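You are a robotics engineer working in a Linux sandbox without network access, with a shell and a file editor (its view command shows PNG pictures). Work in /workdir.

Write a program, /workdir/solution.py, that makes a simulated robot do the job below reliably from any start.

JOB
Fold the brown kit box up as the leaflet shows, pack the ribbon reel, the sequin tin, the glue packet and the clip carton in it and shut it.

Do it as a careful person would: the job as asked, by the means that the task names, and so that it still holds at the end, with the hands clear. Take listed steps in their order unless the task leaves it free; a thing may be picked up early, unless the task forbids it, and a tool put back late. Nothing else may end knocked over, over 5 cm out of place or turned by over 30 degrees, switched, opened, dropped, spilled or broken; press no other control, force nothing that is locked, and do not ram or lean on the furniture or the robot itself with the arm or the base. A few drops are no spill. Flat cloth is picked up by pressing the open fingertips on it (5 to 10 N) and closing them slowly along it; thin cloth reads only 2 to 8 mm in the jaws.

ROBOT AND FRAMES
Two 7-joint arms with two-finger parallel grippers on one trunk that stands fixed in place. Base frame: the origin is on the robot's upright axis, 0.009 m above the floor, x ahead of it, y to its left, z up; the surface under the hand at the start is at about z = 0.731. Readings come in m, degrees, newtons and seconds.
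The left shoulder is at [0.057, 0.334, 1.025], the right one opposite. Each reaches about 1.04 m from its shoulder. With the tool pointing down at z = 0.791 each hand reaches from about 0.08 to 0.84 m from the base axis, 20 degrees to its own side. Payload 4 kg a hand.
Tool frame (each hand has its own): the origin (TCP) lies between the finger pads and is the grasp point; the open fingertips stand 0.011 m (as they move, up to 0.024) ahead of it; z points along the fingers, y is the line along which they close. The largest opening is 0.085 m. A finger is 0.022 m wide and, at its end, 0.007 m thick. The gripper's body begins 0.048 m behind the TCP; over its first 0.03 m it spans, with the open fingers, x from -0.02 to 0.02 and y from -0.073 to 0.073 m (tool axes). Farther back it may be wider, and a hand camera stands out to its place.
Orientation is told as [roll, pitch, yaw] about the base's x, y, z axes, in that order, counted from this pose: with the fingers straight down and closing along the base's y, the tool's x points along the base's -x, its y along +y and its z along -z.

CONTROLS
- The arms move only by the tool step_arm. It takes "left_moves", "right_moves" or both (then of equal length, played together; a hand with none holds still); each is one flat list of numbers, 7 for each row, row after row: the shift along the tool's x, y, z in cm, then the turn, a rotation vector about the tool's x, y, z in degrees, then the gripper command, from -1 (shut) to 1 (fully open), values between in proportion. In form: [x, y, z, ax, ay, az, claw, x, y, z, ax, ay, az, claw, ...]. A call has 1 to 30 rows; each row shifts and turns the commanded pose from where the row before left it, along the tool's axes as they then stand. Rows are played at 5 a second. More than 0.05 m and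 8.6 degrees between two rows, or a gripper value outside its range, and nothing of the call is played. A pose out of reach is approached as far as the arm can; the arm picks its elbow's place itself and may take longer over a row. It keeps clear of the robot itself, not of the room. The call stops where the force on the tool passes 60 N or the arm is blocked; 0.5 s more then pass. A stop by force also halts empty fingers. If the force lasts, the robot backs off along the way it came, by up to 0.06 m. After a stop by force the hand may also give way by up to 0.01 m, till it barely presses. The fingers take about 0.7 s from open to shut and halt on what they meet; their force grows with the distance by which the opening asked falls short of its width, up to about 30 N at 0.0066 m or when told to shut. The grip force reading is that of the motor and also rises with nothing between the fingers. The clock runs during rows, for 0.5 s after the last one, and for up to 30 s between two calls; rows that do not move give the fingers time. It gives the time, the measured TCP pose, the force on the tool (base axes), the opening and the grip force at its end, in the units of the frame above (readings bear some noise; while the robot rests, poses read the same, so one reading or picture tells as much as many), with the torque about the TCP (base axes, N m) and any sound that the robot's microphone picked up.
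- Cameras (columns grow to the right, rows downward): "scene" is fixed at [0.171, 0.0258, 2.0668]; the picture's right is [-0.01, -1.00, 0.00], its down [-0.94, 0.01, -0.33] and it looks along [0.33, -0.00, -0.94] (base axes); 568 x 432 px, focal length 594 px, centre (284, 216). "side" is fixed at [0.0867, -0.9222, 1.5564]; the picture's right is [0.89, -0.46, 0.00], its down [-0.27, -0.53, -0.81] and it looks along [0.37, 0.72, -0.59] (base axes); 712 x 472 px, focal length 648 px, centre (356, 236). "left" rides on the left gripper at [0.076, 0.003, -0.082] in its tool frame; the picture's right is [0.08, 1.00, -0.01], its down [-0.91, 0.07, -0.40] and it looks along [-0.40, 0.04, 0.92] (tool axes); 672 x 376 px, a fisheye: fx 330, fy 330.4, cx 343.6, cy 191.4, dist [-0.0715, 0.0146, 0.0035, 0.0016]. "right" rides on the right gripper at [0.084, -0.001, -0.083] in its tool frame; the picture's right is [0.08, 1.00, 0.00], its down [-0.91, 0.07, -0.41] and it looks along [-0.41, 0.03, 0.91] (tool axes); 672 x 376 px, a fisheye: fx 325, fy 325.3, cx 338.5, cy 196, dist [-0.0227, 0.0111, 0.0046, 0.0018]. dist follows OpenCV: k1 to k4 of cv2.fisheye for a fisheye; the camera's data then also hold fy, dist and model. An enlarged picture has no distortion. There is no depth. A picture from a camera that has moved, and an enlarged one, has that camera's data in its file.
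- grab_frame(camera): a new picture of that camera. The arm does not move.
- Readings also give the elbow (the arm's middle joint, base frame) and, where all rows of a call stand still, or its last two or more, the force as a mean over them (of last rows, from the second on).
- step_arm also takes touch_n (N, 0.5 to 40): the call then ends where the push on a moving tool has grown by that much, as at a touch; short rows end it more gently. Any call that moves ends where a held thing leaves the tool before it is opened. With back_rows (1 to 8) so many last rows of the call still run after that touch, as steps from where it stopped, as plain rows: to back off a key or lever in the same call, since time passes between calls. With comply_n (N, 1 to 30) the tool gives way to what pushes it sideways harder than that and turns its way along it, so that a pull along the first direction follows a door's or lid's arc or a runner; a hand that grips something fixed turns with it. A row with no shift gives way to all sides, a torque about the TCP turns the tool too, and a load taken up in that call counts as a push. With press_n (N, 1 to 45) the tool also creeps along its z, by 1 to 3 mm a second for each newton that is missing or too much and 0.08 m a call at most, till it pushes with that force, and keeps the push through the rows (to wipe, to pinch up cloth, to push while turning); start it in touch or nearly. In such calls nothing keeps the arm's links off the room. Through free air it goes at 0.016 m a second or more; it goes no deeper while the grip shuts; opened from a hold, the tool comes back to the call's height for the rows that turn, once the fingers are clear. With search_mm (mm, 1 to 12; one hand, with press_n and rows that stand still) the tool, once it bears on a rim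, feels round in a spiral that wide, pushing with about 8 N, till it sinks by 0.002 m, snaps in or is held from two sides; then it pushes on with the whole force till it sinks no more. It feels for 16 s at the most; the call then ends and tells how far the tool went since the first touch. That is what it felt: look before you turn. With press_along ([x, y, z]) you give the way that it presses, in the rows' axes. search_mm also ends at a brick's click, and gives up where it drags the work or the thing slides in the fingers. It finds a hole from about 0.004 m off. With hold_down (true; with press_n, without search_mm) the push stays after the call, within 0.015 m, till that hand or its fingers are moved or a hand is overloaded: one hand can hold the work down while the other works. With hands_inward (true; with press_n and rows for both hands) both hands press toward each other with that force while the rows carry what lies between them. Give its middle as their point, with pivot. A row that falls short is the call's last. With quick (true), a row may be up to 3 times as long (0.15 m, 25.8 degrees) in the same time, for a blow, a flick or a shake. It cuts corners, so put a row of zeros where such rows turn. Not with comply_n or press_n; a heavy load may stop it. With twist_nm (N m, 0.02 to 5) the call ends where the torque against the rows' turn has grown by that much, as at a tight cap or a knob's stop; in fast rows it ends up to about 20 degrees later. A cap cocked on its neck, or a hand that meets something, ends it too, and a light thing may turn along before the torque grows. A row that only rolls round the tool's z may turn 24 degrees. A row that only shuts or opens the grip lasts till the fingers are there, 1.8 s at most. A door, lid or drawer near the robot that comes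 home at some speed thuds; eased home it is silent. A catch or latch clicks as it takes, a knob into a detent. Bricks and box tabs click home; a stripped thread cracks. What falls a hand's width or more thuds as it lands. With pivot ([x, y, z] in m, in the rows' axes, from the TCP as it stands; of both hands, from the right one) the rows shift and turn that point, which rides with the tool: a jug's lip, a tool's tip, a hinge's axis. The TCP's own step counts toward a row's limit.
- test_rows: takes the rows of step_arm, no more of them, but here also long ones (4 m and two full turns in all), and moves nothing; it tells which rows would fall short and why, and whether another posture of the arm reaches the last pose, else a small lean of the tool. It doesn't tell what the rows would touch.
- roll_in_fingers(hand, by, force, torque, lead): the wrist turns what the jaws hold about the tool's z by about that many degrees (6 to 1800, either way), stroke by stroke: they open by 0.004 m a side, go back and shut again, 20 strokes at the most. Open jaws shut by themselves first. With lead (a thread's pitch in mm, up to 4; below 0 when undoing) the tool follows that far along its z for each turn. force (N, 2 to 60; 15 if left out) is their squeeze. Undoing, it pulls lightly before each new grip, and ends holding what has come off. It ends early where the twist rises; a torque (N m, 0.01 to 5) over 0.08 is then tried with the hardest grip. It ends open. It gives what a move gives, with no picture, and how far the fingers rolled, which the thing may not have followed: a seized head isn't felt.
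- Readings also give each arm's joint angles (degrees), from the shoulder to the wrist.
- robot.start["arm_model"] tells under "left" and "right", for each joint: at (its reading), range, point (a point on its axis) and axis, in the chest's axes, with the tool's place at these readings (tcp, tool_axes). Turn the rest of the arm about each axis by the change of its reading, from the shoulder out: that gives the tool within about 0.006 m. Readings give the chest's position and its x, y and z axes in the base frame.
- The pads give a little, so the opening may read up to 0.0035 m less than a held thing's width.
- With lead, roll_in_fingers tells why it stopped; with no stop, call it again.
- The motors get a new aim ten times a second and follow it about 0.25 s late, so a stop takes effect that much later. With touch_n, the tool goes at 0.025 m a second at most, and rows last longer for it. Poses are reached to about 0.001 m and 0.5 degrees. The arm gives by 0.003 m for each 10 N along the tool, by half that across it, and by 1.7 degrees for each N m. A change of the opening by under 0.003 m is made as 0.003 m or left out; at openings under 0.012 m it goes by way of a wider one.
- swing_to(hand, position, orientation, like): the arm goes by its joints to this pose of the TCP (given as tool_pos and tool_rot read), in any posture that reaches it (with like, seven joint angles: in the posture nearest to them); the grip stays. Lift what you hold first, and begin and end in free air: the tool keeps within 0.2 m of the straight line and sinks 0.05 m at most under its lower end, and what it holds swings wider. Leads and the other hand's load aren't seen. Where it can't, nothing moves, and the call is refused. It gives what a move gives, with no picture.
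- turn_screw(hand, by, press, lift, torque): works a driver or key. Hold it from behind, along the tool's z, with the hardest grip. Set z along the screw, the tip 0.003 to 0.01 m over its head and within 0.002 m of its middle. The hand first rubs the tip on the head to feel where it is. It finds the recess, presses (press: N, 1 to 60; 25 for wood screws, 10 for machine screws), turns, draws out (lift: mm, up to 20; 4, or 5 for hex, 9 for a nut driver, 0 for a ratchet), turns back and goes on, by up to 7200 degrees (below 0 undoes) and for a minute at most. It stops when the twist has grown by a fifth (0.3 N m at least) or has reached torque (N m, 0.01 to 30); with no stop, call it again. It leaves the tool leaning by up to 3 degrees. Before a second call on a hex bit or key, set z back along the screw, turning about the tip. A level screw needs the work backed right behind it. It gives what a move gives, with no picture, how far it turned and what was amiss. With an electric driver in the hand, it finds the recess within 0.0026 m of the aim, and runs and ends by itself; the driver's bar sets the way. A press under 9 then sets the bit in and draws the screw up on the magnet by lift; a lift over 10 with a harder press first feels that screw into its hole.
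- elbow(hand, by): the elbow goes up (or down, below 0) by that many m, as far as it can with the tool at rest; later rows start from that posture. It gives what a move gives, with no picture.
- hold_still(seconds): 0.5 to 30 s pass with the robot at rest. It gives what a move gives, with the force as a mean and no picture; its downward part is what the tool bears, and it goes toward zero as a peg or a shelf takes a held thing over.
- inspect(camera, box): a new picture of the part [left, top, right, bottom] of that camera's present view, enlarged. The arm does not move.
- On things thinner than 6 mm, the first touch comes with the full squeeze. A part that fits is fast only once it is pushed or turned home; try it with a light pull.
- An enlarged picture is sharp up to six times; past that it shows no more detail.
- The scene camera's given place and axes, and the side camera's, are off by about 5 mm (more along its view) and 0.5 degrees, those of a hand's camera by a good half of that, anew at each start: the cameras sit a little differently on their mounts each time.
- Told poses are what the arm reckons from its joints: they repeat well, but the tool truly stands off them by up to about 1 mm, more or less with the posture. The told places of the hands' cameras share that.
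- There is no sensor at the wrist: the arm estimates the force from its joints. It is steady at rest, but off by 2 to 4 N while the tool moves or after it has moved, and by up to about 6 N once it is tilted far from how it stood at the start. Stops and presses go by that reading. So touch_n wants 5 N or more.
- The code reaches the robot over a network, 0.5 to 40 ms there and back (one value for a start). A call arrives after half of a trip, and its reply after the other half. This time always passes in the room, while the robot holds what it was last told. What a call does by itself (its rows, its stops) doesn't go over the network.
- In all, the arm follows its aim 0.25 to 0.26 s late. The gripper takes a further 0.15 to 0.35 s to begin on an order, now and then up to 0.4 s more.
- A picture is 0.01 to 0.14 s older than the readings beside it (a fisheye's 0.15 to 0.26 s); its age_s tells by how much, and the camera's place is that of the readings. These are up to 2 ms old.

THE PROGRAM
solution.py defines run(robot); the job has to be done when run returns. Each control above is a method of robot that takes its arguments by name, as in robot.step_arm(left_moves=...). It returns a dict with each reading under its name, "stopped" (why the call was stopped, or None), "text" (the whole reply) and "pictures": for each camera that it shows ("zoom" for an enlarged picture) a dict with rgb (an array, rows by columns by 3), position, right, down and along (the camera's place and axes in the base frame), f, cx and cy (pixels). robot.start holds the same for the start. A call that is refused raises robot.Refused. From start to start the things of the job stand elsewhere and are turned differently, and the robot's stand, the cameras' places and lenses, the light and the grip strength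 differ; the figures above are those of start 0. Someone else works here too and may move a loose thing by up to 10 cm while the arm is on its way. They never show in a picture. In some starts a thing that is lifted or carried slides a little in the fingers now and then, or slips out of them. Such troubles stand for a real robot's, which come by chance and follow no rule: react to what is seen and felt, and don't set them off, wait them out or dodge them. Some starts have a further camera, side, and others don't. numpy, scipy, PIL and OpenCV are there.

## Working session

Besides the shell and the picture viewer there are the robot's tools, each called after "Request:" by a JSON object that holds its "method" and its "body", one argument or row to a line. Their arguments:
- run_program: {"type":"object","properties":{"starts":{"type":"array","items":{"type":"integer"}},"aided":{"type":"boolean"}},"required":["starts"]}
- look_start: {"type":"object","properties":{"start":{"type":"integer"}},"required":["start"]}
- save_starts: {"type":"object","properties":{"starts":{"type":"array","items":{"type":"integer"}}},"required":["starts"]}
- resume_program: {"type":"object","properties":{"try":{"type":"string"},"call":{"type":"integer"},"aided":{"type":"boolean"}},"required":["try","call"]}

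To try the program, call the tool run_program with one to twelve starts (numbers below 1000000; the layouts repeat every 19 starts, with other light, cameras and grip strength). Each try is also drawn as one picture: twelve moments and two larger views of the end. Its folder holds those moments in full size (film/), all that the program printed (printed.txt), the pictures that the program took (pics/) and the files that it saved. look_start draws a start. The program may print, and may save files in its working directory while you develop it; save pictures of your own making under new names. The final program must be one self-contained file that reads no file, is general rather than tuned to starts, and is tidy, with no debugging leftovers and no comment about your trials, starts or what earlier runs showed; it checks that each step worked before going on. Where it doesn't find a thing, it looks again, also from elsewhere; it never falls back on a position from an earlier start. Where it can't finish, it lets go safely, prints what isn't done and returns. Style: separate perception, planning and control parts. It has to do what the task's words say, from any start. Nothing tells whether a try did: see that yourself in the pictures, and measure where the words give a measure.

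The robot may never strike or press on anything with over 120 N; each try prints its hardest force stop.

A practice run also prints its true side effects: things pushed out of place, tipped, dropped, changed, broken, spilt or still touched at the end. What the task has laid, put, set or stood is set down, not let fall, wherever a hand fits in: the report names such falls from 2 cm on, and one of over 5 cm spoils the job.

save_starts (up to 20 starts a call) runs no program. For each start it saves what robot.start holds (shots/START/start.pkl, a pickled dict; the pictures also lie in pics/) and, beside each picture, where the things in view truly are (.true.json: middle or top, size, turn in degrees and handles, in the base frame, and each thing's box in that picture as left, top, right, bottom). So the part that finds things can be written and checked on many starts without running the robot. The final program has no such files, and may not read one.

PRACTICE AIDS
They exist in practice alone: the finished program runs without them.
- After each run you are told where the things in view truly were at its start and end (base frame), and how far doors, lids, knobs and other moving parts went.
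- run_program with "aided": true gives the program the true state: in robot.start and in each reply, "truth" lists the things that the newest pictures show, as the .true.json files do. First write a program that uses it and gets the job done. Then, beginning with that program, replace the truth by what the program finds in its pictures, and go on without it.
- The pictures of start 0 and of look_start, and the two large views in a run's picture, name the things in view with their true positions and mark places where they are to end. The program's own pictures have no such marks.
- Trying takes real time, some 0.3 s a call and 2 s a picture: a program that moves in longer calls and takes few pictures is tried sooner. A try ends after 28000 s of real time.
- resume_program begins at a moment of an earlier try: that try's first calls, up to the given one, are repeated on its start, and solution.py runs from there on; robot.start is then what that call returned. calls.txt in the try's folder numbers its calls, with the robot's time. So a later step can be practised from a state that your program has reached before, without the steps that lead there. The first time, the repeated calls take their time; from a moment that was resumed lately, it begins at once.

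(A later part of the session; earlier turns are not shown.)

```bash
cd /workdir && cat src/f_job.py
```

```text
# ------------------------------------------------------------------------ the job

class Job:
    """The steps of the job; each checks its result and raises Trouble where it can't get there."""

    def __init__(self, robot):
        self.robot, self.arms, self.sight, self.inventory = robot, Arms(robot), Sight(), Inventory()
        self.borders = (None, None)
        self.things = self.inventory.things
        self.sources = {}
        self.packed = set()
        self.carrier = None
        self.holds = {}
        self.springy = set()
        self.guesses = []
        self.set_share = 0.63

    # .................................................................... moving

    def here(self, hand):
        return self.sight.frame.local_way(self.arms.now(hand)._replace(width=self.arms.aimed_width(hand)))

    def go(self, paths, **options):
        """Play paths that are given in the box's frame; a hand that holds the box braces against the other's push."""
        paths = {hand: [self.sight.frame.world_way(way) for way in ways] for hand, ways in paths.items()}
        for hand, hold in self.holds.items():
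            paths[hand] = [hold._replace(push=hold.push - way.push * [0.85, 0.85, 0]) for way in paths[other(hand)]]
        return self.arms.move(paths, **options)

    def travel(self, goals, z=ABOVE):
        """Bring hands over their goals, at this height or more."""
        paths = {}
        for hand, goal in goals.items():
            here = self.here(hand)
            paths[hand] = [level(here, z)] * int(here.tip[2] < z - 5) + [level(goal, max(z, goal.tip[2]))]
        self.go(paths)

    def hold(self, holds):
        self.go({hand: landing(hold)[:1] for hand, hold in holds.items()}, step=18)
        self.go({hand: landing(hold)[1:] for hand, hold in holds.items()})
        self.holds = {hand: self.sight.frame.world_way(hold) for hand, hold in holds.items()}

    def let_go(self):
        holds, self.holds = self.holds, {}
        self.arms.move({hand: landing(hold)[-2::-1] + [level(hold, self.sight.frame.origin[2] + ABOVE)]
                        for hand, hold in holds.items()})

    def take(self, stance):
        """Look at the box from a stance, then hold it down."""
        self.let_go()
        for _ in range(3):
            self.travel({other(stance.holder): stance.lookout})
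            self.travel({stance.holder: stance.hold}, 110)
            self.arms.spread('left')
            if self.look([other(stance.holder)]) < 8:
                return self.hold({stance.holder: stance.hold})
        raise Trouble('the box keeps moving')

    # .................................................................... looking

    def picture(self, camera):
        return self.sight.view(camera, self.robot.grab_frame(camera=camera), self.arms.reading)

    def overview(self, x=400):
        """A picture of the whole table, with the arms out of the way."""
        self.let_go()
        z = self.sight.frame.origin[2] + 270
        self.travel({hand: self.sight.frame.local_way(at((x, 520 * SIDE[hand], z), tool(180))) for hand in HANDS}, RAISED)
        return self.picture('scene')

    def expect(self, name, *angles):
        """Note how a crease that is about to be worked may stand at the next look, if not as before."""
        self.springy.add(name)
        self.guesses = [{name: angle} for angle in angles]

    def look(self, hands):
        self.arms.wait(0.5)
        return self.measure([self.picture(hand) for hand in hands])

    def measure(self, views):
        """Measure the box's place and its springy creases anew; tell how far it has moved."""
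        before, creases, guesses = self.sight.frame, sorted(self.springy), self.guesses + [{}]
        if not self.sight.choose(views, creases, guesses):
            self.sight.search(views[0], 120, 24)
            if not self.sight.choose(views, creases, guesses):
                self.sight.frame = before
                raise Trouble('the box is not seen as it should be')
        self.guesses, corners = [], [(0, 150, 0), (0, -250, 0)]
        return np.linalg.norm(self.sight.frame.world(corners) - before.world(corners), axis=1).max()

    def find_things(self, view, names):
        """Note where these things lie in a picture of the whole table."""
        for name in names:
            self.inventory.find(view, name, (500, 0, self.sight.frame.origin[2] + THING_HEIGHT), 600, cell=2.0)

    def take_stock(self, names):
        """See from above whether the box and these things still are where they were."""
        scene, before = self.overview(), (self.sight.frame, dict(self.sight.angles))
        if self.measure([scene]) < 8:
            self.sight.frame, self.sight.angles = before
        self.find_things(scene, names)

    def survey(self):
        """Find the blank and the things, feel the table's height and set the cameras right by the blank's outline."""
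        self.arms.unwind()
        for x in (400, 300, 500):
            scene = self.overview(x)
            if not self.sight.find_blank(scene):
                continue
            views = []
            for goals in surveying(self.sight.frame):
                self.arms.move({hand: [goal] for hand, goal in goals.items()})
                self.arms.wait(0.5)
                views += [self.picture(hand) for hand in HANDS]
            for view in views[:2]:
                self.sight.learn_card(view)
            self.feel_table()
            if self.sight.fit([scene] + views, mounts=True, reaches=(25, 12, 5, 2)) > 0.7:
                self.borders = self.sight.borders(scene)
                return self.find_things(scene, KINDS)
        raise Trouble('the blank was not found')

    def feel_table(self):
        probe = at((0, 30, 26), tool(270))
        self.travel({'left': probe})
        self.go({'left': [probe]}, step=25)
        if not self.go({'left': [level(probe, -25)]}, step=4, touch_n=7):
            raise Trouble('the table was not felt')
        self.go({'left': [self.here('left')._replace(push=np.array([0, 0, -8]))]})
        frame = self.sight.frame
        self.sight.frame = Frame(*frame.origin[:2], self.arms.now('left').tip[2] - CARD, frame.yaw)
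        self.travel({'left': probe})

    # .................................................................... folding

    def slide_box(self, room):
        """Slide the box to where it has this room."""
        self.let_go()
        goal = work_place(room, self.sight.frame, self.borders, self.things.values())
        for slides in range(7):
            self.travel(dragging(self.sight.frame, goal, self.borders[0]), 120)
            self.look(HANDS)
            frame = self.sight.frame
            if slides > 2:
                goal = work_place(room, frame, self.borders, self.things.values())
            if max(np.linalg.norm(goal.origin - frame.origin), 3 * abs(goal.yaw - frame.yaw)) < 5 + 2 * slides:
                return
            holds = dragging(frame, goal, self.borders[0])
            self.travel(holds, 120)
            self.hold(holds)
            self.arms.move({hand: drag_path(hold, frame, goal) for hand, hold in holds.items()})
            self.sight.frame, self.holds = goal, {hand: goal.world_way(hold) for hand, hold in holds.items()}
            self.let_go()
        raise Trouble('the box would not slide into reach')

    def lift(self, hand, flap, **how):
        self.travel({hand: flap.approach()[0]})
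        self.go({hand: flap.approach()[1:]}, step=25)
        self.arms.trim(hand)
        for path in flap.lift(**how):
            self.go({hand: path})

    def check(self, stance, name):
        """Look how a crease stands."""
        self.travel({other(stance.holder): stance.lookout})
        self.look([other(stance.holder)])
        return self.sight.angles[name]

    def fold(self, stance, flap, wanted, least, limit, dwell):
        """Fold a panel over, a little farther each time, until it springs back to no less than the wanted angle."""
        hand, rest, top = other(stance.holder), self.sight.angles[flap.name], limit
        for force in (14, 18, 11):
            if rest > (least if top == limit else wanted - 3):
                return
            top = min(wanted / self.set_share, limit)
            there, back = flap.overfold(top)
            self.expect(flap.name, top * self.set_share, top * self.set_share / 2)
            if rest < 25:
                self.lift(hand, flap, first=force, force=force)
            else:
                self.travel({hand: there[0]})
            self.go({hand: there})
            self.arms.wait(dwell)
            self.go({hand: back})
            rest = self.check(stance, flap.name)
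            if rest > top / 2:
                self.set_share = rest / top
        if rest < least - 5:
            raise Trouble(f'the {flap.name} would not stay up')

    def fold_ear(self, stance, name):
        hand, (there, back) = other(stance.holder), ear_paths(name)
        if self.sight.angles[name] < 60:
            self.travel({hand: there[0]})
            self.go({hand: there[:1]}, step=25)
            self.arms.trim(hand)
            if self.go({hand: there[1:]}, touch_n=18):
                raise Trouble(f'the {name} caught on something')
            self.guesses = [{name: 85}]
            self.arms.wait(2)
            self.go({hand: back})
            if self.check(stance, name) < 60:
                raise Trouble(f'the {name} would not fold in')

    def fold_sides(self):
        self.slide_box(TRAY_ROOM)
        self.take(SIDE_STANCE)
        for side in SIDES:
            self.fold(SIDE_STANCE, side, 98, 80, 147, 10)

    def fold_ears(self):
        if not self.holds:
            self.slide_box(TRAY_ROOM)
        for stance, ear in ((SIDE_STANCE, 'front ear'), (EAR_STANCE, 'back ear')):
            if stance.holder not in self.holds:
                self.take(stance)
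            for end in ('far', 'near'):
                self.fold_ear(stance, f'{end} {ear}')

    def raise_front(self):
        """Stand the front wall up; the left fingers end holding the inner wall down on the ears."""
        if self.sight.angles['inner wall'] < 12:
            self.expect('inner wall', 22)
            self.lift('left', INNER_WALL, top=58, first=8, force=15)
            if self.check(FRONT_STANCE, 'inner wall') < 12:
                raise Trouble('the inner wall would not lift')
        wall, slope = self.sight.angles['front wall'], sum(self.sight.angles[name] for name in FRONT) - 180
        approach, rise, roll = front_wall_paths() if slope < -85 else sprung_wall_paths(wall, slope)
        self.travel({'left': approach[0]})
        self.go({'left': approach})
        self.arms.trim('left')
        self.springy.add('front wall')
        self.guesses = [LOCKED_FRONT] + SPRUNG_FRONTS
        self.go({'left': rise})
        self.go({'left': roll})

    def press_past_ears(self):
        """Bear on the inner wall until the ears under it have sunk and drawn the sides upright."""
        for force in sweep(8, 22, 1):
            self.arms.wait(2)
            if self.here('left').tip[2] < on_inner_wall('left', 22).tip[2]:
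                return self.go({'left': [on_inner_wall('left', 31)]})
            self.go({'left': [on_inner_wall('left', 33, force)]})
        raise Trouble('the ears would not give way to the inner wall')

    def roll_home(self):
        """The right fingers take the inner wall over and roll it down while the left ones bear on its top."""
        self.let_go()
        self.go({'right': [on_inner_wall('right', 30, 0, 30)]})
        self.go({'right': [on_inner_wall('right', 30, 0, 6), on_inner_wall('right', 33)]}, step=6)
        self.go({'left': [on_inner_wall('left', 30, 0, 6)]}, step=4)
        self.go({'left': [at((40, 100, ABOVE), on_wall(0).axes)]})
        self.hold({'left': on_wall(26)})
        if self.here('left').tip[2] < 46:
            raise Trouble('the front wall is not standing')
        self.go({'right': [on_inner_wall('right', slope, slope / 5) for slope in sweep(36, 90, 2)]})
        self.holds = {'left': self.sight.frame.world_way(on_wall(42, 84))}
        self.go({'right': [on_inner_wall('right', 90, force) for force in (18, 18, 18, 21, 24, 24, 24, 24, 12, 0)]})
        self.go({'right': [on_inner_wall('right', 50, 0, 40), EAR_STANCE.lookout]})
        self.holds = {}

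    def fold_front(self):
        """Raise the front wall, roll the inner wall over the ears and press its tabs into their slots."""
        self.take(FRONT_STANCE)
        presses = [on_wall(force, 80.7, -4) for force in (44, 50, 56)]
        if self.sight.angles['front wall'] < 80:
            self.raise_front()
            self.press_past_ears()
            self.roll_home()
        else:
            self.let_go()
            self.travel({'right': EAR_STANCE.lookout, 'left': presses[0]})
        for press in presses:
            self.go({'left': [press]}, step=6)
            self.arms.wait(6)
            if self.arms.heard.count('click') > 1:
                break
        home = 'click' in self.arms.heard or 46 < self.here('left').tip[2] < 51.5
        self.go({'left': landing(press)[::-1] + [at((0, 40, 130), tool(270))]})
        self.look(HANDS)
        if not home or self.sight.angles['front wall'] < 80:
            raise Trouble('the tabs did not click home')
        self.springy.clear()
        self.sight.angles.update(LOCKED_FRONT)

    def fold_wings(self):
        self.take_stock(KINDS)
        self.slide_box(LID_ROOM)
        self.take(WING_STANCE)
        self.set_share = 0.59
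        for wing in WINGS:
            self.fold(WING_STANCE, wing, 98, 93, 175, 7)
        self.fold(WING_STANCE, LID_FLAP, 65, 55, 160, 7)
        self.springy.clear()

    def lift_lid(self):
        """Lift the lid by its flap, so that it stays high enough for the fingers to get behind it."""
        flap = self.sight.angles['flap']
        self.go({'right': [holding_flap(0, flap, 30, 70), holding_flap(0, flap, 30, 55)]})
        self.arms.trim('right')
        self.expect('back wall', 20, 28)
        self.go({'right': [holding_flap(0, flap, 30)] + [holding_flap(0, flap)] * 2}, step=20)
        self.go({'right': [holding_flap(wall, flap) for wall in sweep(0, 55, 5)]})
        self.arms.wait(3)
        self.go({'right': [holding_flap(wall, flap) for wall in sweep(55, 15, 6)]
                 + [holding_flap(15, flap, 36)] * 2 + [holding_flap(15, flap, 36, 75)]})
        if self.check(BACK_STANCE, 'back wall') < 14:
            raise Trouble('the lid would not lift')

    def fold_back(self):
        self.take(BACK_STANCE)
        if self.sight.angles['back wall'] < 14:
            self.lift_lid()
        axes = behind_lid(0, 0).axes
        self.go({'right': [at((0, -370, 170), axes), at((0, -350, behind_lid(10, 0).tip[2] + 10), axes)]})
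        self.arms.trim('right')
        self.expect('back wall', 40, 32)
        self.go({'right': [behind_lid(wall, max(wall - 45, 0) / 4) for wall in sweep(12, 90, 5)]})
        self.arms.wait(6)
        self.go({'right': [behind_lid(wall, 0) for wall in sweep(90, 25, 7)] + [at((0, -350, z), axes) for z in (90, RAISED)]})
        if self.check(BACK_STANCE, 'back wall') < 27:
            raise Trouble('the back wall would not stay up')
        self.springy.clear()

    # .................................................................... packing

    def close_up(self, hand):
        self.arms.wait(0.5)
        return self.picture(hand)

    def seek(self, name):
        """Look for a lost thing from above, then with the hands' cameras beside the box and in it."""
        self.things.pop(name, None)
        self.take_stock([name])
        for hand, v in (('left', 260), ('right', -420), ('left', 0)):
            if name not in self.things:
                self.travel({hand: at((40, v, RAISED), tool(180))}, RAISED)
                self.inventory.find(self.close_up(hand), name, self.sight.frame.world([0, v, THING_HEIGHT]), 260)

    def grasp(self, hand, name, shape=None):
        points = obstacles(self.sight.frame, self.sight.angles, self.inventory.others(name), self.borders[1])
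        return grasp(self.things[name], shape or KINDS[name].shape, hand, self.sight.frame, points)

    def grip(self, hand, around, span):
        """Lower the open fingers and shut them by degrees till they hold something; gives the grip, or None."""
        if not self.go({hand: [around]}, step=5, touch_n=7):
            for width in np.maximum(span + 1.5 - 3.2 * np.arange(6), 13):
                self.go({hand: [around._replace(width=width)] * 4})
                if self.arms.grip_force(hand) > 5:
                    return around._replace(width=width)
        return None

    def pick(self, hand, name):
        """Take a thing that lies flat between the fingers; gives the grip, or None."""
        self.travel({other(hand): ASIDE[other(hand)]}, RAISED)
        self.travel({hand: viewing(self.grasp(hand, name)[0])}, RAISED)
        for _ in range(3):
            self.go({hand: [viewing(self.grasp(hand, name)[0])]})
            thing = self.inventory.find(self.close_up(hand), name, self.things[name].middle, 160)
            if not thing:
                return None
            around, span = self.grasp(hand, name)
            self.go({hand: [level(around, ABOVE)]})
            if self.go({hand: [level(around, 40)]}, step=5, touch_n=7):
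                return None
            self.arms.trim(hand)
            again = self.inventory.find(self.close_up(hand), name, thing.middle, 160)
            grip = again and np.linalg.norm(again.middle - thing.middle) < 9 and self.grip(hand, around, span)
            if grip:
                return grip
            self.go({hand: [level(around, ABOVE)]}, step=20)
        return None

    def set_down(self, hand, way, floor):
        """Lower what a hand holds till it stands, let go of it and draw back."""
        self.go({hand: [level(way, floor + 3.5)]}, step=4, touch_n=7)
        self.carrier = None
        loose = level(way, self.here(hand).tip[2])._replace(width=min(self.arms.now(hand).width + 8, OPEN))
        self.go({hand: [loose] * 4})
        self.go({hand: [backed_off(loose, max(100, loose.tip[2] + 30))]}, step=20)

    def put(self, hand, name, grip):
        """Carry a thing to its spot in the box; it counts as packed once it is seen there."""
        path = carry_path(name, grip, leaflet_points(self.sight.frame, self.borders[1]))
        self.carrier = hand
        self.go({hand: path}, step=25, carrier=hand)
        self.look(HANDS)
        self.go({hand: [path[-1], level(path[-1], 34)]}, step=20, carrier=hand)
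        self.arms.trim(hand)
        self.set_down(hand, path[-1], CARD)
        self.go({hand: [viewing(path[-1])]})
        place = self.sight.frame.world([*SPOTS[name], CARD + THING_HEIGHT])
        thing = self.inventory.find(self.close_up(hand), name, place, 160)
        if thing and np.linalg.norm(thing.middle - place) < 13:
            self.packed.add(name)

    def lay_flat(self, name, hand, free):
        """Find a thing that has fallen askew at the box, from three sides, and lay it flat at a free place."""
        frame, lines = self.sight.frame, []
        place = frame.world([0, 0, 35])
        self.travel(ASIDE, RAISED)
        for aside in ((40, 0, 0), (-50, 90 * SIDE[hand], 0), (-66, 0, 0), (-66, 0, 0)):
            self.go({hand: [level(at(frame.local(place) + aside, tool(180)), 180)]})
            view = self.close_up(hand)
            thing = self.inventory.find(view, name, place, 90 if lines else 190, shape='askew')
            if not thing:
                return
            lines.append((view.placement()[0], thing.middle))
            place = crossing(lines)
        around, span = self.grasp(hand, name, 'askew')
        self.go({hand: [level(around, z) for z in (180, 95)]})
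        grip = self.grip(hand, around, span)
        if grip:
            self.carrier, tipped = hand, tipping(grip, thing.yaw - frame.yaw, frame.local(free))
            self.go({hand: [level(grip, 180), level(tipped, 180), tipped]}, step=25, carrier=hand)
            self.set_down(hand, tipped, 0)

    def pack_thing(self, name):
        """One go at a thing; one that has fallen and can't be taken as it lies is first laid flat where it came from."""
        thing = self.things.get(name)
        hand = 'left' if thing and self.sight.frame.local(thing.middle)[1] > -90 else 'right'
        try:
            grip = thing and self.pick(hand, name)
            if grip:
                self.sources.setdefault(name, (hand, self.things[name].middle))
                self.put(hand, name, grip)
            elif name in self.inventory.fallen:
                self.lay_flat(name, *self.sources[name])
        except Slip:
            print(f'The {name} slipped out of the fingers.')
            self.inventory.fallen.add(name)
            self.carrier = None

    def pack(self):
        self.take_stock(KINDS.keys() - self.packed)
        for name in KINDS:
            for goes in range(6):
                if name in self.packed:
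                    break
                if goes or name not in self.things:
                    self.seek(name)
                self.pack_thing(name)
        self.check_contents()

    def check_contents(self):
        self.travel({'right': ASIDE['right']}, RAISED)
        self.travel({'left': OVER_BOX})
        view, frame = self.close_up('left'), self.sight.frame
        found = {name: self.inventory.find(view, name, frame.world([0, 0, CARD + THING_HEIGHT]), 160) for name in KINDS}
        self.packed = {name for name, thing in found.items() if thing and np.abs(frame.local(thing.middle)).max() < 70}
        if len(self.packed) < len(KINDS):
            raise Trouble(f'not seen in the box: {", ".join(KINDS.keys() - self.packed)}')

    # .................................................................... shutting

    def swing_lid(self):
        """Push the lid over till its wings are in the box, then take it and the back wall between the open fingers."""
        first, bent = self.sight.angles['back wall'], max(self.sight.angles['lid'], 0)
        start = behind_lid(first - 12, bent)
        self.go({'right': [at((0, -360, RAISED), start.axes), at((0, -350, start.tip[2]), start.axes)]})
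        self.arms.trim('right')
        self.springy, self.guesses = {'back wall', 'lid'}, LIDS
        self.go({'right': [start] + [behind_lid(wall, max(bent, (wall - 30) / 6)) for wall in sweep(first, 90, 7)]})
        if self.go({'right': [behind_lid(90, lid) for lid in sweep(np.clip(bent, 16, 58), 64, 6)]}, touch_n=10):
            raise Trouble('a wing caught on a side')
        self.go({'right': [behind_lid(90, 64, nearer, lean) for nearer, lean in ((13, 34), (25, 26), (38, 26))]
                 + [astride_lid(64, width, 4, 0) for width in (0, 15, 30, 45, 60, 70, 78, 78)]
                 + [astride_lid(64, gap=4, tilt=7), astride_lid(64, gap=4), astride_lid(66)]})

    def tuck_flap(self):
        """Bend the flap back with the left fingers and lower it in behind the front wall."""
        hold, flap, self.holds = LID_STANCE.hold, self.sight.angles['flap'], {}
        self.go({'left': [level(hold, 49), at((0, 94, 56), hold.axes), at((0, 125, 60), hold.axes)]})
        self.go({'right': [astride_lid(AJAR)]})
        self.go({'left': [before_flap(flap, 0, 12), before_flap(flap), before_flap(80, 1), before_flap(90, 2),
                          before_flap(99, 2.7)]}, step=6)
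        self.go({'right': [astride_lid(lid, force=4) for lid in np.linspace(AJAR, 83, 7)],
                 'left': [before_flap(99, 2.7, gap, lean) for gap, lean in np.linspace((0, 10), (3, 18), 7)]})
        self.go({'left': [at((0, 115, 62), tool(270, 0, 18)), at((0, 180, 130), tool(270))]})
        if self.go({'right': [astride_lid(88, force=3)]}, step=4, touch_n=14):
            raise Trouble('the flap caught on the front wall')

    def is_shut(self):
        return self.sight.angles['back wall'] + self.sight.angles['lid'] > 174

    def shut(self):
        self.travel(ASIDE, RAISED)
        self.take(LID_STANCE)
        if self.is_shut():
            return self.withdraw()
        self.swing_lid()
        self.tuck_flap()
        self.go({'right': [astride_lid(90, force=3), astride_lid(92, force=10)]}, step=4)
        self.arms.wait(8)
        free = astride_lid(90, OPEN, force=0)
        self.go({'right': [astride_lid(91, OPEN, force=2)] * 3 + [free, level(free, ABOVE), LID_STANCE.lookout]})
        self.arms.wait(8)
        self.look(HANDS)
        if not self.is_shut():
            raise Trouble('the lid came up again')

    def withdraw(self):
        """Set down what is carried, let go of the box and lift both hands clear."""
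        if self.carrier:
            self.set_down(self.carrier, self.here(self.carrier), 0)
        self.holds = {}
        for hand in HANDS:
            here = self.here(hand)
            if self.arms.now(hand).width > here.width + 1.5:
                here = here._replace(width=min(here.width + 30, OPEN))
            self.go({hand: [backed_off(here, 0)] * 4 + [backed_off(here, RAISED)]}, step=20)


STEPS = {'find the blank': Job.survey, 'fold the sides': Job.fold_sides, 'fold the ears': Job.fold_ears,
         'fold the front wall': Job.fold_front, 'fold the wings and the flap': Job.fold_wings,
         'fold the back wall': Job.fold_back, 'pack the things': Job.pack, 'shut the lid': Job.shut}


def attempt(job, action, purpose):
    try:
        action(job)
        return True
    except (Trouble, job.robot.Refused) as trouble:
        print(f'Could not {purpose}: {trouble}.')
        return False


def run(robot):
    job, undone, setbacks = Job(robot), list(STEPS), 0
    while undone and setbacks < 3:
        if attempt(job, STEPS[undone[0]], undone[0]):
            undone, setbacks = undone[1:], 0
        else:
            setbacks += 1
            attempt(job, Job.withdraw, 'lift the hands clear')
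    print(f'Not done: {", ".join(undone)}.' if undone else 'The box is folded, packed and shut.')
```

```bash
cd /workdir && cat src/a_base.py src/b_box.py src/c_sight.py
```

```text
"""Fold a roll-end kit box from its flat blank, pack four things in it and shut it.

The card springs back, so walls, ears and wings are folded past their angle until they rest upright. The lid's flap is
left springy: pressing on the front wall from inside, it keeps the lid shut.

Lengths are in mm, angles in degrees and forces in N, except at the robot's own interface.
"""
import re
from collections import namedtuple
from contextlib import suppress

import cv2
import numpy as np
from scipy import ndimage, optimize
from scipy.spatial.transform import Rotation

# ======================================================================== geometry

HANDS = ('left', 'right')
SIDE = {'left': 1, 'right': -1}
SHOULDER = {hand: np.array([57.0, 334.0 * SIDE[hand], 1025.0]) for hand in HANDS}
WRIST_REACH = (285, 725)
UP = np.array([0.0, 0.0, 1.0])
FINGERS_DOWN = np.diag([-1.0, 1.0, -1.0])
OPEN = 85.0

# A waypoint: the point midway between the fingertips, the tool's axes, the opening and the force to exert there.
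Way = namedtuple('Way', 'tip axes width push')


class Trouble(Exception):
    """A step that could not be done."""


class Slip(Trouble):
    """A carried thing has left the fingers."""


def sin(deg):
    return np.sin(np.radians(deg))


def cos(deg):
    return np.cos(np.radians(deg))


def turn(axis, deg):
    return Rotation.from_rotvec(np.multiply(axis, np.radians(deg))).as_matrix()


def wrap(deg, period=360):
    return (deg + period / 2) % period - period / 2


def sweep(first, last, step):
    return np.linspace(first, last, int(np.ceil(abs(last - first) / step)) + 1)


def other(hand):
    return 'left' if hand == 'right' else 'right'


def tool(yaw, lean_u=0, lean_v=0):
    """Axes of a tool that points down, turned by yaw, with its wrist leaning toward +u and +v."""
    return turn([0, 1, 0], lean_u) @ turn([1, 0, 0], -lean_v) @ turn(UP, yaw) @ FINGERS_DOWN


def at(tip, axes, width=0, push=(0, 0, 0)):
    return Way(np.asarray(tip, float), axes, width, np.asarray(push, float))


def level(way, z):
    """The same waypoint at another height, touching nothing."""
    return at([*way.tip[:2], z], way.axes, way.width)


def backed_off(way, z):
    """The same waypoint drawn back along the fingers, to this height at least, touching nothing."""
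    return at(way.tip + way.axes[:, 2] * max(z - way.tip[2], 0) / way.axes[2, 2], way.axes, way.width)


class Frame:
    """A level frame (u, v, z) that lies on the table."""

    def __init__(self, x, y, z, yaw):
        self.origin = np.array([x, y, z], float)
        self.yaw = float(yaw)
        self.axes = turn(UP, yaw)

    def world(self, local):
        return self.origin + np.asarray(local, float) @ self.axes.T

    def local(self, world):
        return (np.asarray(world, float) - self.origin) @ self.axes

    def world_way(self, way):
        return Way(self.world(way.tip), self.axes @ way.axes, way.width, self.axes @ way.push)

    def local_way(self, way):
        return Way(self.local(way.tip), self.axes.T @ way.axes, way.width, way.push @ self.axes)


# ------------------------------------------------------------------------ the box and the hands
# The box's frame: origin under the middle of its base, u away from the robot, v toward the front wall.

CARD = 3.0
Panel = namedtuple('Panel', 'parent hinge outward outline')


def mirrored(half):
    return half + [(-u, v) for u, v in reversed(half)]


PANELS = {
    'base': Panel(None, (0, 0), (0, 1), mirrored([(81.5, -86.5), (81.5, 86.5)])),
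    'front wall': Panel('base', (0, 86.5), (0, 1), mirrored([(82, 86.5), (82, 134.5)])),
    'wall top': Panel('front wall', (0, 134.5), (0, 1), mirrored([(78.5, 134.5), (78.5, 141)])),
    'inner wall': Panel('wall top', (0, 141), (0, 1),
                        mirrored([(78.5, 141), (75.5, 187), (62, 187), (61, 190), (29, 190), (28, 187)])),
    'back wall': Panel('base', (0, -86.5), (0, -1), mirrored([(81.5, -86.5), (81.5, -134.5)])),
    'lid': Panel('back wall', (0, -134.5), (0, -1), mirrored([(77, -134.5), (77, -296.7)])),
    'flap': Panel('lid', (0, -296.7), (0, -1), mirrored([(71.5, -296.7), (60, -335.4)])),
}
for _end, _s in (('near', -1), ('far', 1)):
    for _name, _parent, _hinge, _outward, _outline in (
            ('side', 'base', (81.5, 0), (1, 0), [(81.5, -82.5), (128.8, -82.5), (128.8, 82.5), (81.5, 82.5)]),
            ('front ear', _end + ' side', (81.5, 82.5), (0, 1),
             [(84.5, 82.5), (126.7, 82.5), (126.7, 123.5), (116.7, 143), (84.5, 143)]),
            ('back ear', _end + ' side', (81.5, -82.5), (0, -1),
             [(84.5, -82.5), (126.7, -82.5), (126.7, -117.5), (117, -137), (84.5, -137)]),
            ('wing', 'lid', (76.5, 0), (1, 0),
             [(76.5, -138.5), (85, -141.5), (91, -146), (99, -154), (108.5, -168), (116.3, -184), (116.3, -274),
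              (76.5, -290)])):
        PANELS[f'{_end} {_name}'] = Panel(_parent, *(np.multiply(part, [_s, 1]) for part in (_hinge, _outward, _outline)))


def folded(name, points, angles):
    """Where points of a panel of the flat blank come to lie when the creases stand at these angles."""
    points = np.asarray(points, float)
    while name:
        panel = PANELS[name]
        if angles.get(name):
            hinge = np.array([*panel.hinge, CARD / 2])
            points = hinge + (points - hinge) @ turn(np.cross([*panel.outward, 0], UP), angles[name]).T
        name = panel.parent
    return points


def rim(outline, spacing=4):
    """Points along an outline, and the outward direction at each."""
    corners = np.array([(u, v, 0) for u, v in outline], float)
    following = np.roll(corners, -1, axis=0)
    sense = np.sign(np.cross(corners, following)[:, 2].sum())
    points, outward = [], []
    for start, end in zip(corners, following):
        length = np.linalg.norm(end - start)
        count = max(1, round(length / spacing))
        points += [start + (end - start) * (k + 0.5) / count for k in range(count)]
        outward += [sense * np.cross(end - start, UP) / length] * count
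    return np.array(points), np.array(outward)


RIMS = {name: rim(panel.outline) for name, panel in PANELS.items()}


def tip_length(width):
    """How far the fingertips stand ahead of the TCP at this opening."""
    return -32.94 + np.sqrt(57.15 ** 2 - (width / 2 - 4.9) ** 2)


def wrist(way):
    return way.tip - way.axes[:, 2] * (310 + tip_length(way.width))


def hand_state(reading, hand):
    """A hand as a reading of the robot gives it, as a waypoint."""
    axes = Rotation.from_euler('xyz', reading[hand + '_tool_rot'], degrees=True).as_matrix() @ FINGERS_DOWN
    width = float(np.clip(1000 * reading[hand + '_width'], 0, 85))
    tip = 1000 * np.array(reading[hand + '_tool_pos']) + axes[:, 2] * tip_length(width)
    return Way(tip, axes, width, -np.array(reading[hand + '_wrist_force']))


def clearance(way, points):
    """Roughly how far points are from a hand that stands at a waypoint; below 0 inside it."""
    x, y, z = np.moveaxis((points - way.tip) @ way.axes, -1, 0)
    half = way.width / 2
    across = np.interp(-z, [0, 6, 34, 75, 105, 110], [half + 7, half + 13, half + 16, 63 + half / 4, 63 + half / 4, 47])
    behind = np.interp(-z, [34, 40, 90, 95], [11, 20, 20, 47])
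    ahead = np.interp(-z, [34, 40, 85, 90, 140, 145], [11, 20, 20, 104, 104, 47])
    between = np.minimum(half - np.abs(y), z + 45)
    return np.max([z, np.abs(y) - across, x - ahead, -x - behind, between], axis=0)


# ======================================================================== perception

TABLE_GUESS = 738.0
BOX_REACH = 400
CELL = 4.0

# A colour, as weights on the logarithms of red, green and blue, and how much a face outdoes its ground in that.
Colour = namedtuple('Colour', 'weights contrast')
ORANGE, GREEN, BLUE = (Colour(weights, 0.18) for weights in ((1, -0.5, -0.5), (-0.7, 1, -0.3), (-0.2, -0.8, 1)))
WHITE = Colour((0.2, 0.3, 0.5), 0.15)
# The colours of a thing's faces, the printed one first, and its shape.
Kind = namedtuple('Kind', 'faces shape')
KINDS = {
    'ribbon reel': Kind([ORANGE, WHITE], 'disc'),
    'sequin tin': Kind([GREEN], 'disc'),
    'glue packet': Kind([WHITE], 'oblong'),
    'clip carton': Kind([BLUE], 'oblong'),
}
# A thing as seen from above; yaw is the direction of its length.
Thing = namedtuple('Thing', 'middle yaw length width')
# A straight border on the table: the points p with (p - point) @ inward > 0 are on its free side.
Border = namedtuple('Border', 'point inward half_length')


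def sample(image, pixels):
    """An image's values at these (column, row) places; NaN outside it."""
    places = pixels.astype(np.float32)
    return cv2.remap(image, places[..., 0], places[..., 1], cv2.INTER_LINEAR, borderValue=(np.nan,) * 4)


def hue(rgb):
    """Two numbers for a colour that don't change with its brightness."""
    logs = np.log(rgb + 6)
    return np.stack([logs[..., 0] - logs[..., 2], logs[..., 1] - (logs[..., 0] + logs[..., 2]) / 2], axis=-1)


def level_grid(middle, reach, z, cell):
    """A square of level points, x along its rows and y along its columns."""
    steps = np.arange(-round(reach / cell), round(reach / cell) + 1) * cell
    return np.stack(np.broadcast_arrays(middle[0] + steps[:, None], middle[1] + steps, float(z)), axis=-1)


class View:
    """One picture, with its camera and with the hands that may hide part of it."""

    def __init__(self, camera, lens, mount, hands):
        self.camera, self.lens, self.mount, self.hands = camera, lens, mount, hands
        self.rgb = np.asarray(lens['rgb'], np.float32)

    def placement(self):
        """The camera's place and axes, set right by the shift and turn of its mount."""
        axes = np.column_stack([self.lens[key] for key in ('right', 'down', 'along')])
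        place = 1000 * np.asarray(self.lens['position']) + axes @ self.mount[:3]
        return place, axes @ Rotation.from_rotvec(self.mount[3:], degrees=True).as_matrix()

    def project(self, points):
        place, axes = self.placement()
        rays = (points - place) @ axes
        if self.lens.get('model') == 'fisheye':
            off_axis = np.hypot(rays[..., 0], rays[..., 1]) + 1e-9
            angle = np.arctan2(off_axis, rays[..., 2])
            scale = angle * np.polyval([*self.lens['dist'][::-1], 1], angle ** 2) / off_axis
        else:
            scale = 1 / np.maximum(rays[..., 2], 1)
        focal = [self.lens['f'], self.lens.get('fy', self.lens['f'])]
        return rays[..., :2] * scale[..., None] * focal + [self.lens['cx'] - 0.5, self.lens['cy'] - 0.5]

    def colours(self, points):
        return sample(self.rgb, self.project(points))

    def hidden(self, points):
        place = self.placement()[0]
        lines = place + np.linspace(0.12, 1, 70)[:, None, None] * (points - place)
        away = np.linalg.norm(lines - place, axis=-1) > 45
        return np.any([(clearance(hand, lines) < 4) & away for hand in self.hands], axis=(0, 1))

    def silhouette(self, frame, angles):
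        """The points of the box that lie on its outline in this picture: panel, flat place and outward direction."""
        cover, found = np.zeros(self.rgb.shape[:2], np.float32), []
        for name, (points, outward) in RIMS.items():
            under, over, beyond, along = self.project(frame.world(folded(
                name, [points, points + CARD * UP, points + outward, points + np.cross(UP, outward)], angles)))
            normal = (along - under) @ [[0, 1], [-1, 0]]
            normal *= (np.sign(np.sum(normal * (beyond - under), axis=1)) / np.linalg.norm(normal, axis=1))[:, None]
            upper = np.sum(normal * (over - under), axis=1, keepdims=True) > 0
            outline = np.where(upper, over, under)
            cv2.fillPoly(cover, [np.round(np.clip(outline, -5000, 5000) * 16).astype(np.int32)], 1, shift=4)
            found.append((np.full(len(points), name), points + CARD * UP * upper, normal, outline))
        names, points, normals, pixels = map(np.concatenate, zip(*found))
        free = sample(cover, pixels + np.array([2.0, 4.0, 6.0])[:, None, None] * normals).max(axis=0) < 0.3
        for name in set(names[free]):
            mine = free & (names == name)
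            free[mine] = ~self.hidden(frame.world(folded(name, points[mine], angles)))
        return names[free], points[free], normals[free], pixels[free]

    def card_edges(self, frame, angles, card, reach):
        """Where card meets its ground within reach of the box's outline; NaN where it doesn't."""
        names, points, normals, pixels = self.silhouette(frame, angles)
        if not len(names):
            return names, points, normals, np.zeros(0)
        span = int(reach * self.lens['f'] / (self.placement()[0][2] - frame.origin[2])) + 6
        offsets = np.arange(-span, span + 0.1, 0.5)
        profiles = sample(self.rgb, pixels[:, None] + offsets[:, None] * normals[:, None])
        like = ndimage.uniform_filter1d(np.nan_to_num(likeness(profiles, card)), 5, axis=1)
        fall = -ndimage.gaussian_filter1d(profiles[..., 0] - profiles[..., 2], 2, axis=1, order=1)
        rank = np.where((like[:, :-12] > 0) & (like[:, 12:] < 0), np.nan_to_num(fall[:, 6:-6]), 0)
        best = rank.argmax(axis=1) + 6
        near = best[:, None] + np.arange(-3, 4)
        weights = np.maximum(np.take_along_axis(fall, near, axis=1), 1e-3) ** 2
        offset = np.where(rank.max(axis=1) > 0.5, np.sum(weights * offsets[near], axis=1) / weights.sum(axis=1), np.nan)
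        return names, points, normals, np.sum(pixels * normals, axis=1) + offset


def likeness(rgb, card):
    """From 1 for the card's hue down to -1 for quite another."""
    return np.clip(2 - np.linalg.norm(hue(rgb) - card, axis=-1) / 0.17, -1, 1)


def softened(errors, scale):
    """Errors that count for ever less as they grow past a scale; missing ones count for nothing."""
    errors = np.nan_to_num(errors)
    return scale * np.sign(errors) * np.sqrt(np.log1p((errors / scale) ** 2))


class Sight:
    """Keeps track of where the box is and how its creases stand."""

    def __init__(self):
        self.frame = Frame(480, 60, TABLE_GUESS, 0)
        self.angles = dict.fromkeys(PANELS, 0.0)
        self.mounts = {camera: np.zeros(6) for camera in ('scene', *HANDS)}
        self.card = {}

    def view(self, camera, reply, reading):
        return View(camera, reply['pictures'][camera], self.mounts[camera], [hand_state(reading, hand) for hand in HANDS])

    def learn_card(self, view):
        """Take the card's hue in this camera from the flat blank."""
        colours = view.colours(self.frame.world(level_grid((0, -20), 65, CARD, 3) * [1, 3, 1]))
        self.card[view.camera] = np.median(hue(colours[colours[..., 0] > 0.6 * np.nanmedian(colours[..., 0])]), axis=0)

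    def find_blank(self, view):
        """Search a view of the whole table for the flat blank."""
        hues = hue(view.colours(level_grid((480, 0), 300, TABLE_GUESS, 4))).reshape(-1, 2)
        low, high = np.nanpercentile(hues[:, 0], [80, 96])
        self.card[view.camera] = np.median(hues[(hues[:, 0] >= low) & (hues[:, 0] <= high)], axis=0)
        self.search(view, 320, 180)
        self.learn_card(view)
        return self.fit([view], reaches=(14, 7, 4)) > 0.5

    def shadow(self, view, yaw):
        """What the box, so turned, covers of the table around its middle in this view."""
        eye, origin = view.placement()[0], self.frame.origin
        cover = np.zeros((2 * round(BOX_REACH / CELL) + 1,) * 2, np.float32)
        for name, panel in PANELS.items():
            corners = Frame(*origin, yaw).world(folded(name, [(*corner, CARD) for corner in panel.outline], self.angles))
            cast = eye + (corners - eye) * (origin[2] + CARD - eye[2]) / np.minimum(corners[:, 2:] - eye[2], -10) - origin
            cv2.fillPoly(cover, [np.round((cast[:, 1::-1] + BOX_REACH) / CELL).astype(np.int32)], 1)
        return cover

    def search(self, view, reach, swing):
        """Move the frame to where, within reach and swing, the box covers card best."""
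        points = level_grid(self.frame.origin, BOX_REACH + reach, self.frame.origin[2] + CARD, CELL)
        like = np.nan_to_num(likeness(view.colours(points), self.card[view.camera])).astype(np.float32)
        best = -np.inf, None
        for yaw in self.frame.yaw + sweep(-swing, swing, 3):
            cover = self.shadow(view, yaw)
            template = 2 * cover - cv2.dilate(cover, np.ones((9, 9))) - 0.7 * cv2.erode(cover, np.ones((9, 9)))
            _, score, _, (column, row) = cv2.minMaxLoc(cv2.matchTemplate(like, template, cv2.TM_CCORR))
            if score > best[0]:
                best = score, Frame(*(self.frame.origin + [row * CELL - reach, column * CELL - reach, 0]), wrap(yaw))
        self.frame = best[1]

    def choose(self, views, creases, guesses):
        """Fit the box from each guess at its creases and keep the best fit, if it is good enough."""
        frame, angles = self.frame, dict(self.angles)
        fits = [(0.55, frame, angles)]
        for guess in guesses:
            self.frame = frame
            self.angles.update({**angles, **guess})
            share = self.fit(views, creases)
            if all(abs(self.angles[name] - {**angles, **guess}[name]) < 25 for name in creases):
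                fits.append((share, self.frame, dict(self.angles)))
        _, self.frame, best = max(fits, key=lambda fit: fit[0])
        self.angles.update(best)
        return best is not angles

    def fit(self, views, creases=(), mounts=False, reaches=(14, 7, 3, 2)):
        """Fit the frame, the angles of these creases and, if asked, the cameras' mounts to the box's outline.

        Gives the share of the outline that is then seen where it should be.
        """
        cameras = sorted({view.camera for view in views}) if mounts else []
        z = self.frame.origin[2]
        first = np.concatenate([[*self.frame.origin[:2], self.frame.yaw], [self.angles[name] for name in creases],
                                *(self.mounts[camera] for camera in cameras)])
        leeway = np.array([10, 10, 4] + [20] * len(creases) + [2, 2, 5, 0.3, 0.3, 0.3] * len(cameras))

        def misfit(values, edges):
            self.frame = Frame(*values[:2], z, values[2])
            self.angles.update(zip(creases, values[3:]))
            for camera, mount in zip(cameras, values[3 + len(creases):].reshape(-1, 6)):
                self.mounts[camera][:] = mount
            errors = []
            for view, (names, points, normals, seen) in zip(views, edges):
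                points = points.copy()
                for name in set(names):
                    points[names == name] = folded(name, points[names == name], self.angles)
                errors.append(np.sum(view.project(self.frame.world(points)) * normals, axis=1) - seen)
            return np.concatenate(errors)

        values = first
        for reach in reaches:
            edges = [view.card_edges(self.frame, self.angles, self.card[view.camera], reach) for view in views]
            values = optimize.least_squares(
                lambda trial: np.append(softened(misfit(trial, edges), reach / 3), (trial - first) / leeway),
                values, x_scale=leeway, ftol=1e-4).x
        errors = misfit(values, edges)
        return np.sum(np.abs(errors) < 2) / max(len(errors), 30)

    def borders(self, view):
        """The table's near edge and the leaflet's foot."""
        around = np.concatenate([points + 14 * outward for points, outward in RIMS.values()])
        colours = view.colours(self.frame.world(around)[None])
        table = np.median(colours[likeness(colours, self.card[view.camera]) < -0.5], axis=0)
        steps, best = np.arange(-420, 421, 3.0), {-1: (0.1, None), 1: (0.1, None)}
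        for yaw in sweep(-36, 36, 1):
            line = Frame(*self.frame.world([0, -70, 0]), yaw)
            points = line.world(np.stack(np.broadcast_arrays(steps[:, None], np.arange(-520, 521, 10), 0), axis=-1))
            colours = view.colours(points)
            lighter = np.log((colours[..., 2] + 6) / (table[2] + 6))
            foreign = np.minimum(np.hypot(np.linalg.norm(hue(colours) - hue(table), axis=-1), 0.4 * lighter) / 0.3, 1)
            foreign[np.all(np.abs(self.frame.local(points)[..., :2] + [0, 72]) < [135, 270], axis=-1)] = 0.5
            for side, feature, length in ((-1, foreign, 1000), (1, np.clip(lighter / 0.7, 0, 1), 420)):
                strips = ndimage.uniform_filter1d(np.nan_to_num(feature), length // 10, axis=1, mode='constant')
                rise = ndimage.correlate1d(strips, side * np.repeat([-1, 1], 5) / 5, axis=0) * (side * steps > 20)[:, None]
                if rise.max() > best[side][0]:
                    point = points[np.unravel_index(rise.argmax(), rise.shape)]
                    best[side] = rise.max(), Border(point, -side * line.axes[:, 0], length / 2)
        return best[-1][1], best[1][1]


def has_shape(shape, width, length, fill):
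    """Whether a patch that fills this share of the rectangle around it can be a thing of this shape."""
    return {'disc': 36 < width and length < min(70, 1.35 * width) and 0.7 < fill < 0.88,
            'oblong': 15 < width < 58 and 38 < length < 76 and fill > 0.84,
            'askew': 12 < width and 32 < length < 85 and fill > 0.65}[shape]


def find_patch(colours, points, colour, shape, others):
    """The clearest patch of a colour and shape on a level grid that is none of these other things, or None."""
    shade, cell = np.log(colours + 6) @ colour.weights, points[1, 0, 0] - points[0, 0, 0]
    shade = ndimage.gaussian_filter(np.where(np.isfinite(shade), shade, np.nanmax(shade)), 0.6)
    best = colour.contrast, None
    for least in np.arange(np.percentile(shade, 20), shade.max(), 0.04):
        for contour in cv2.findContours((shade > least).astype(np.uint8), cv2.RETR_LIST, cv2.CHAIN_APPROX_SIMPLE)[0]:
            hull = cv2.convexHull(contour)[:, 0, ::-1].astype(np.float32)
            middle, sides, yaw = cv2.minAreaRect(hull)
            width, length = (np.sort(sides) + 0.7) * cell
            if not has_shape(shape, width, length, cv2.contourArea(hull) / max(np.prod(sides), 1)):
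                continue
            border, outward = rim(hull, 1)
            inner, outer = (ndimage.map_coordinates(shade, (border + step * outward)[:, :2].T, order=1, mode='nearest')
                            for step in np.array([-1, 1]) * (1 + 1.2 / cell) + 0.4)
            score, middle = np.percentile(inner - outer, 25), points[0, 0] + [*np.multiply(middle, cell), 0]
            if score > best[0] and all(np.linalg.norm(middle - thing.middle) > 15 for thing in others):
                best = score, Thing(middle, wrap(yaw + 90 * (sides[1] > sides[0]), 180), length, width)
    return best[1]


class Inventory:
    """Keeps track of the things to pack."""

    def __init__(self):
        self.things = {}
        self.fallen = set()

    def others(self, name):
        return [thing for key, thing in self.things.items() if key != name]

    def find(self, view, name, near, reach, cell=1.0, shape=None):
        """Note and give the best match for a thing within reach of a place; a fallen one may show any face."""
        kind, points = KINDS[name], level_grid(near, reach, near[2], cell)
        colours = view.colours(points)
        for face in kind.faces if name in self.fallen else kind.faces[:1]:
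            thing = np.isfinite(colours).any() and find_patch(colours, points, face, shape or kind.shape, self.others(name))
            if thing:
                self.things[name] = thing
                return thing
        return None


def crossing(lines):
    """The point nearest to lines that are each given by two points."""
    across = [np.eye(3) - np.outer(end - start, end - start) / np.sum((end - start) ** 2) for start, end in lines]
    last = lines[-1][1]
    misses = np.concatenate([part @ (end - last) for part, (_, end) in zip(across, lines)])
    return last + np.linalg.lstsq(np.vstack(across), misses, rcond=1e-3)[0]
```

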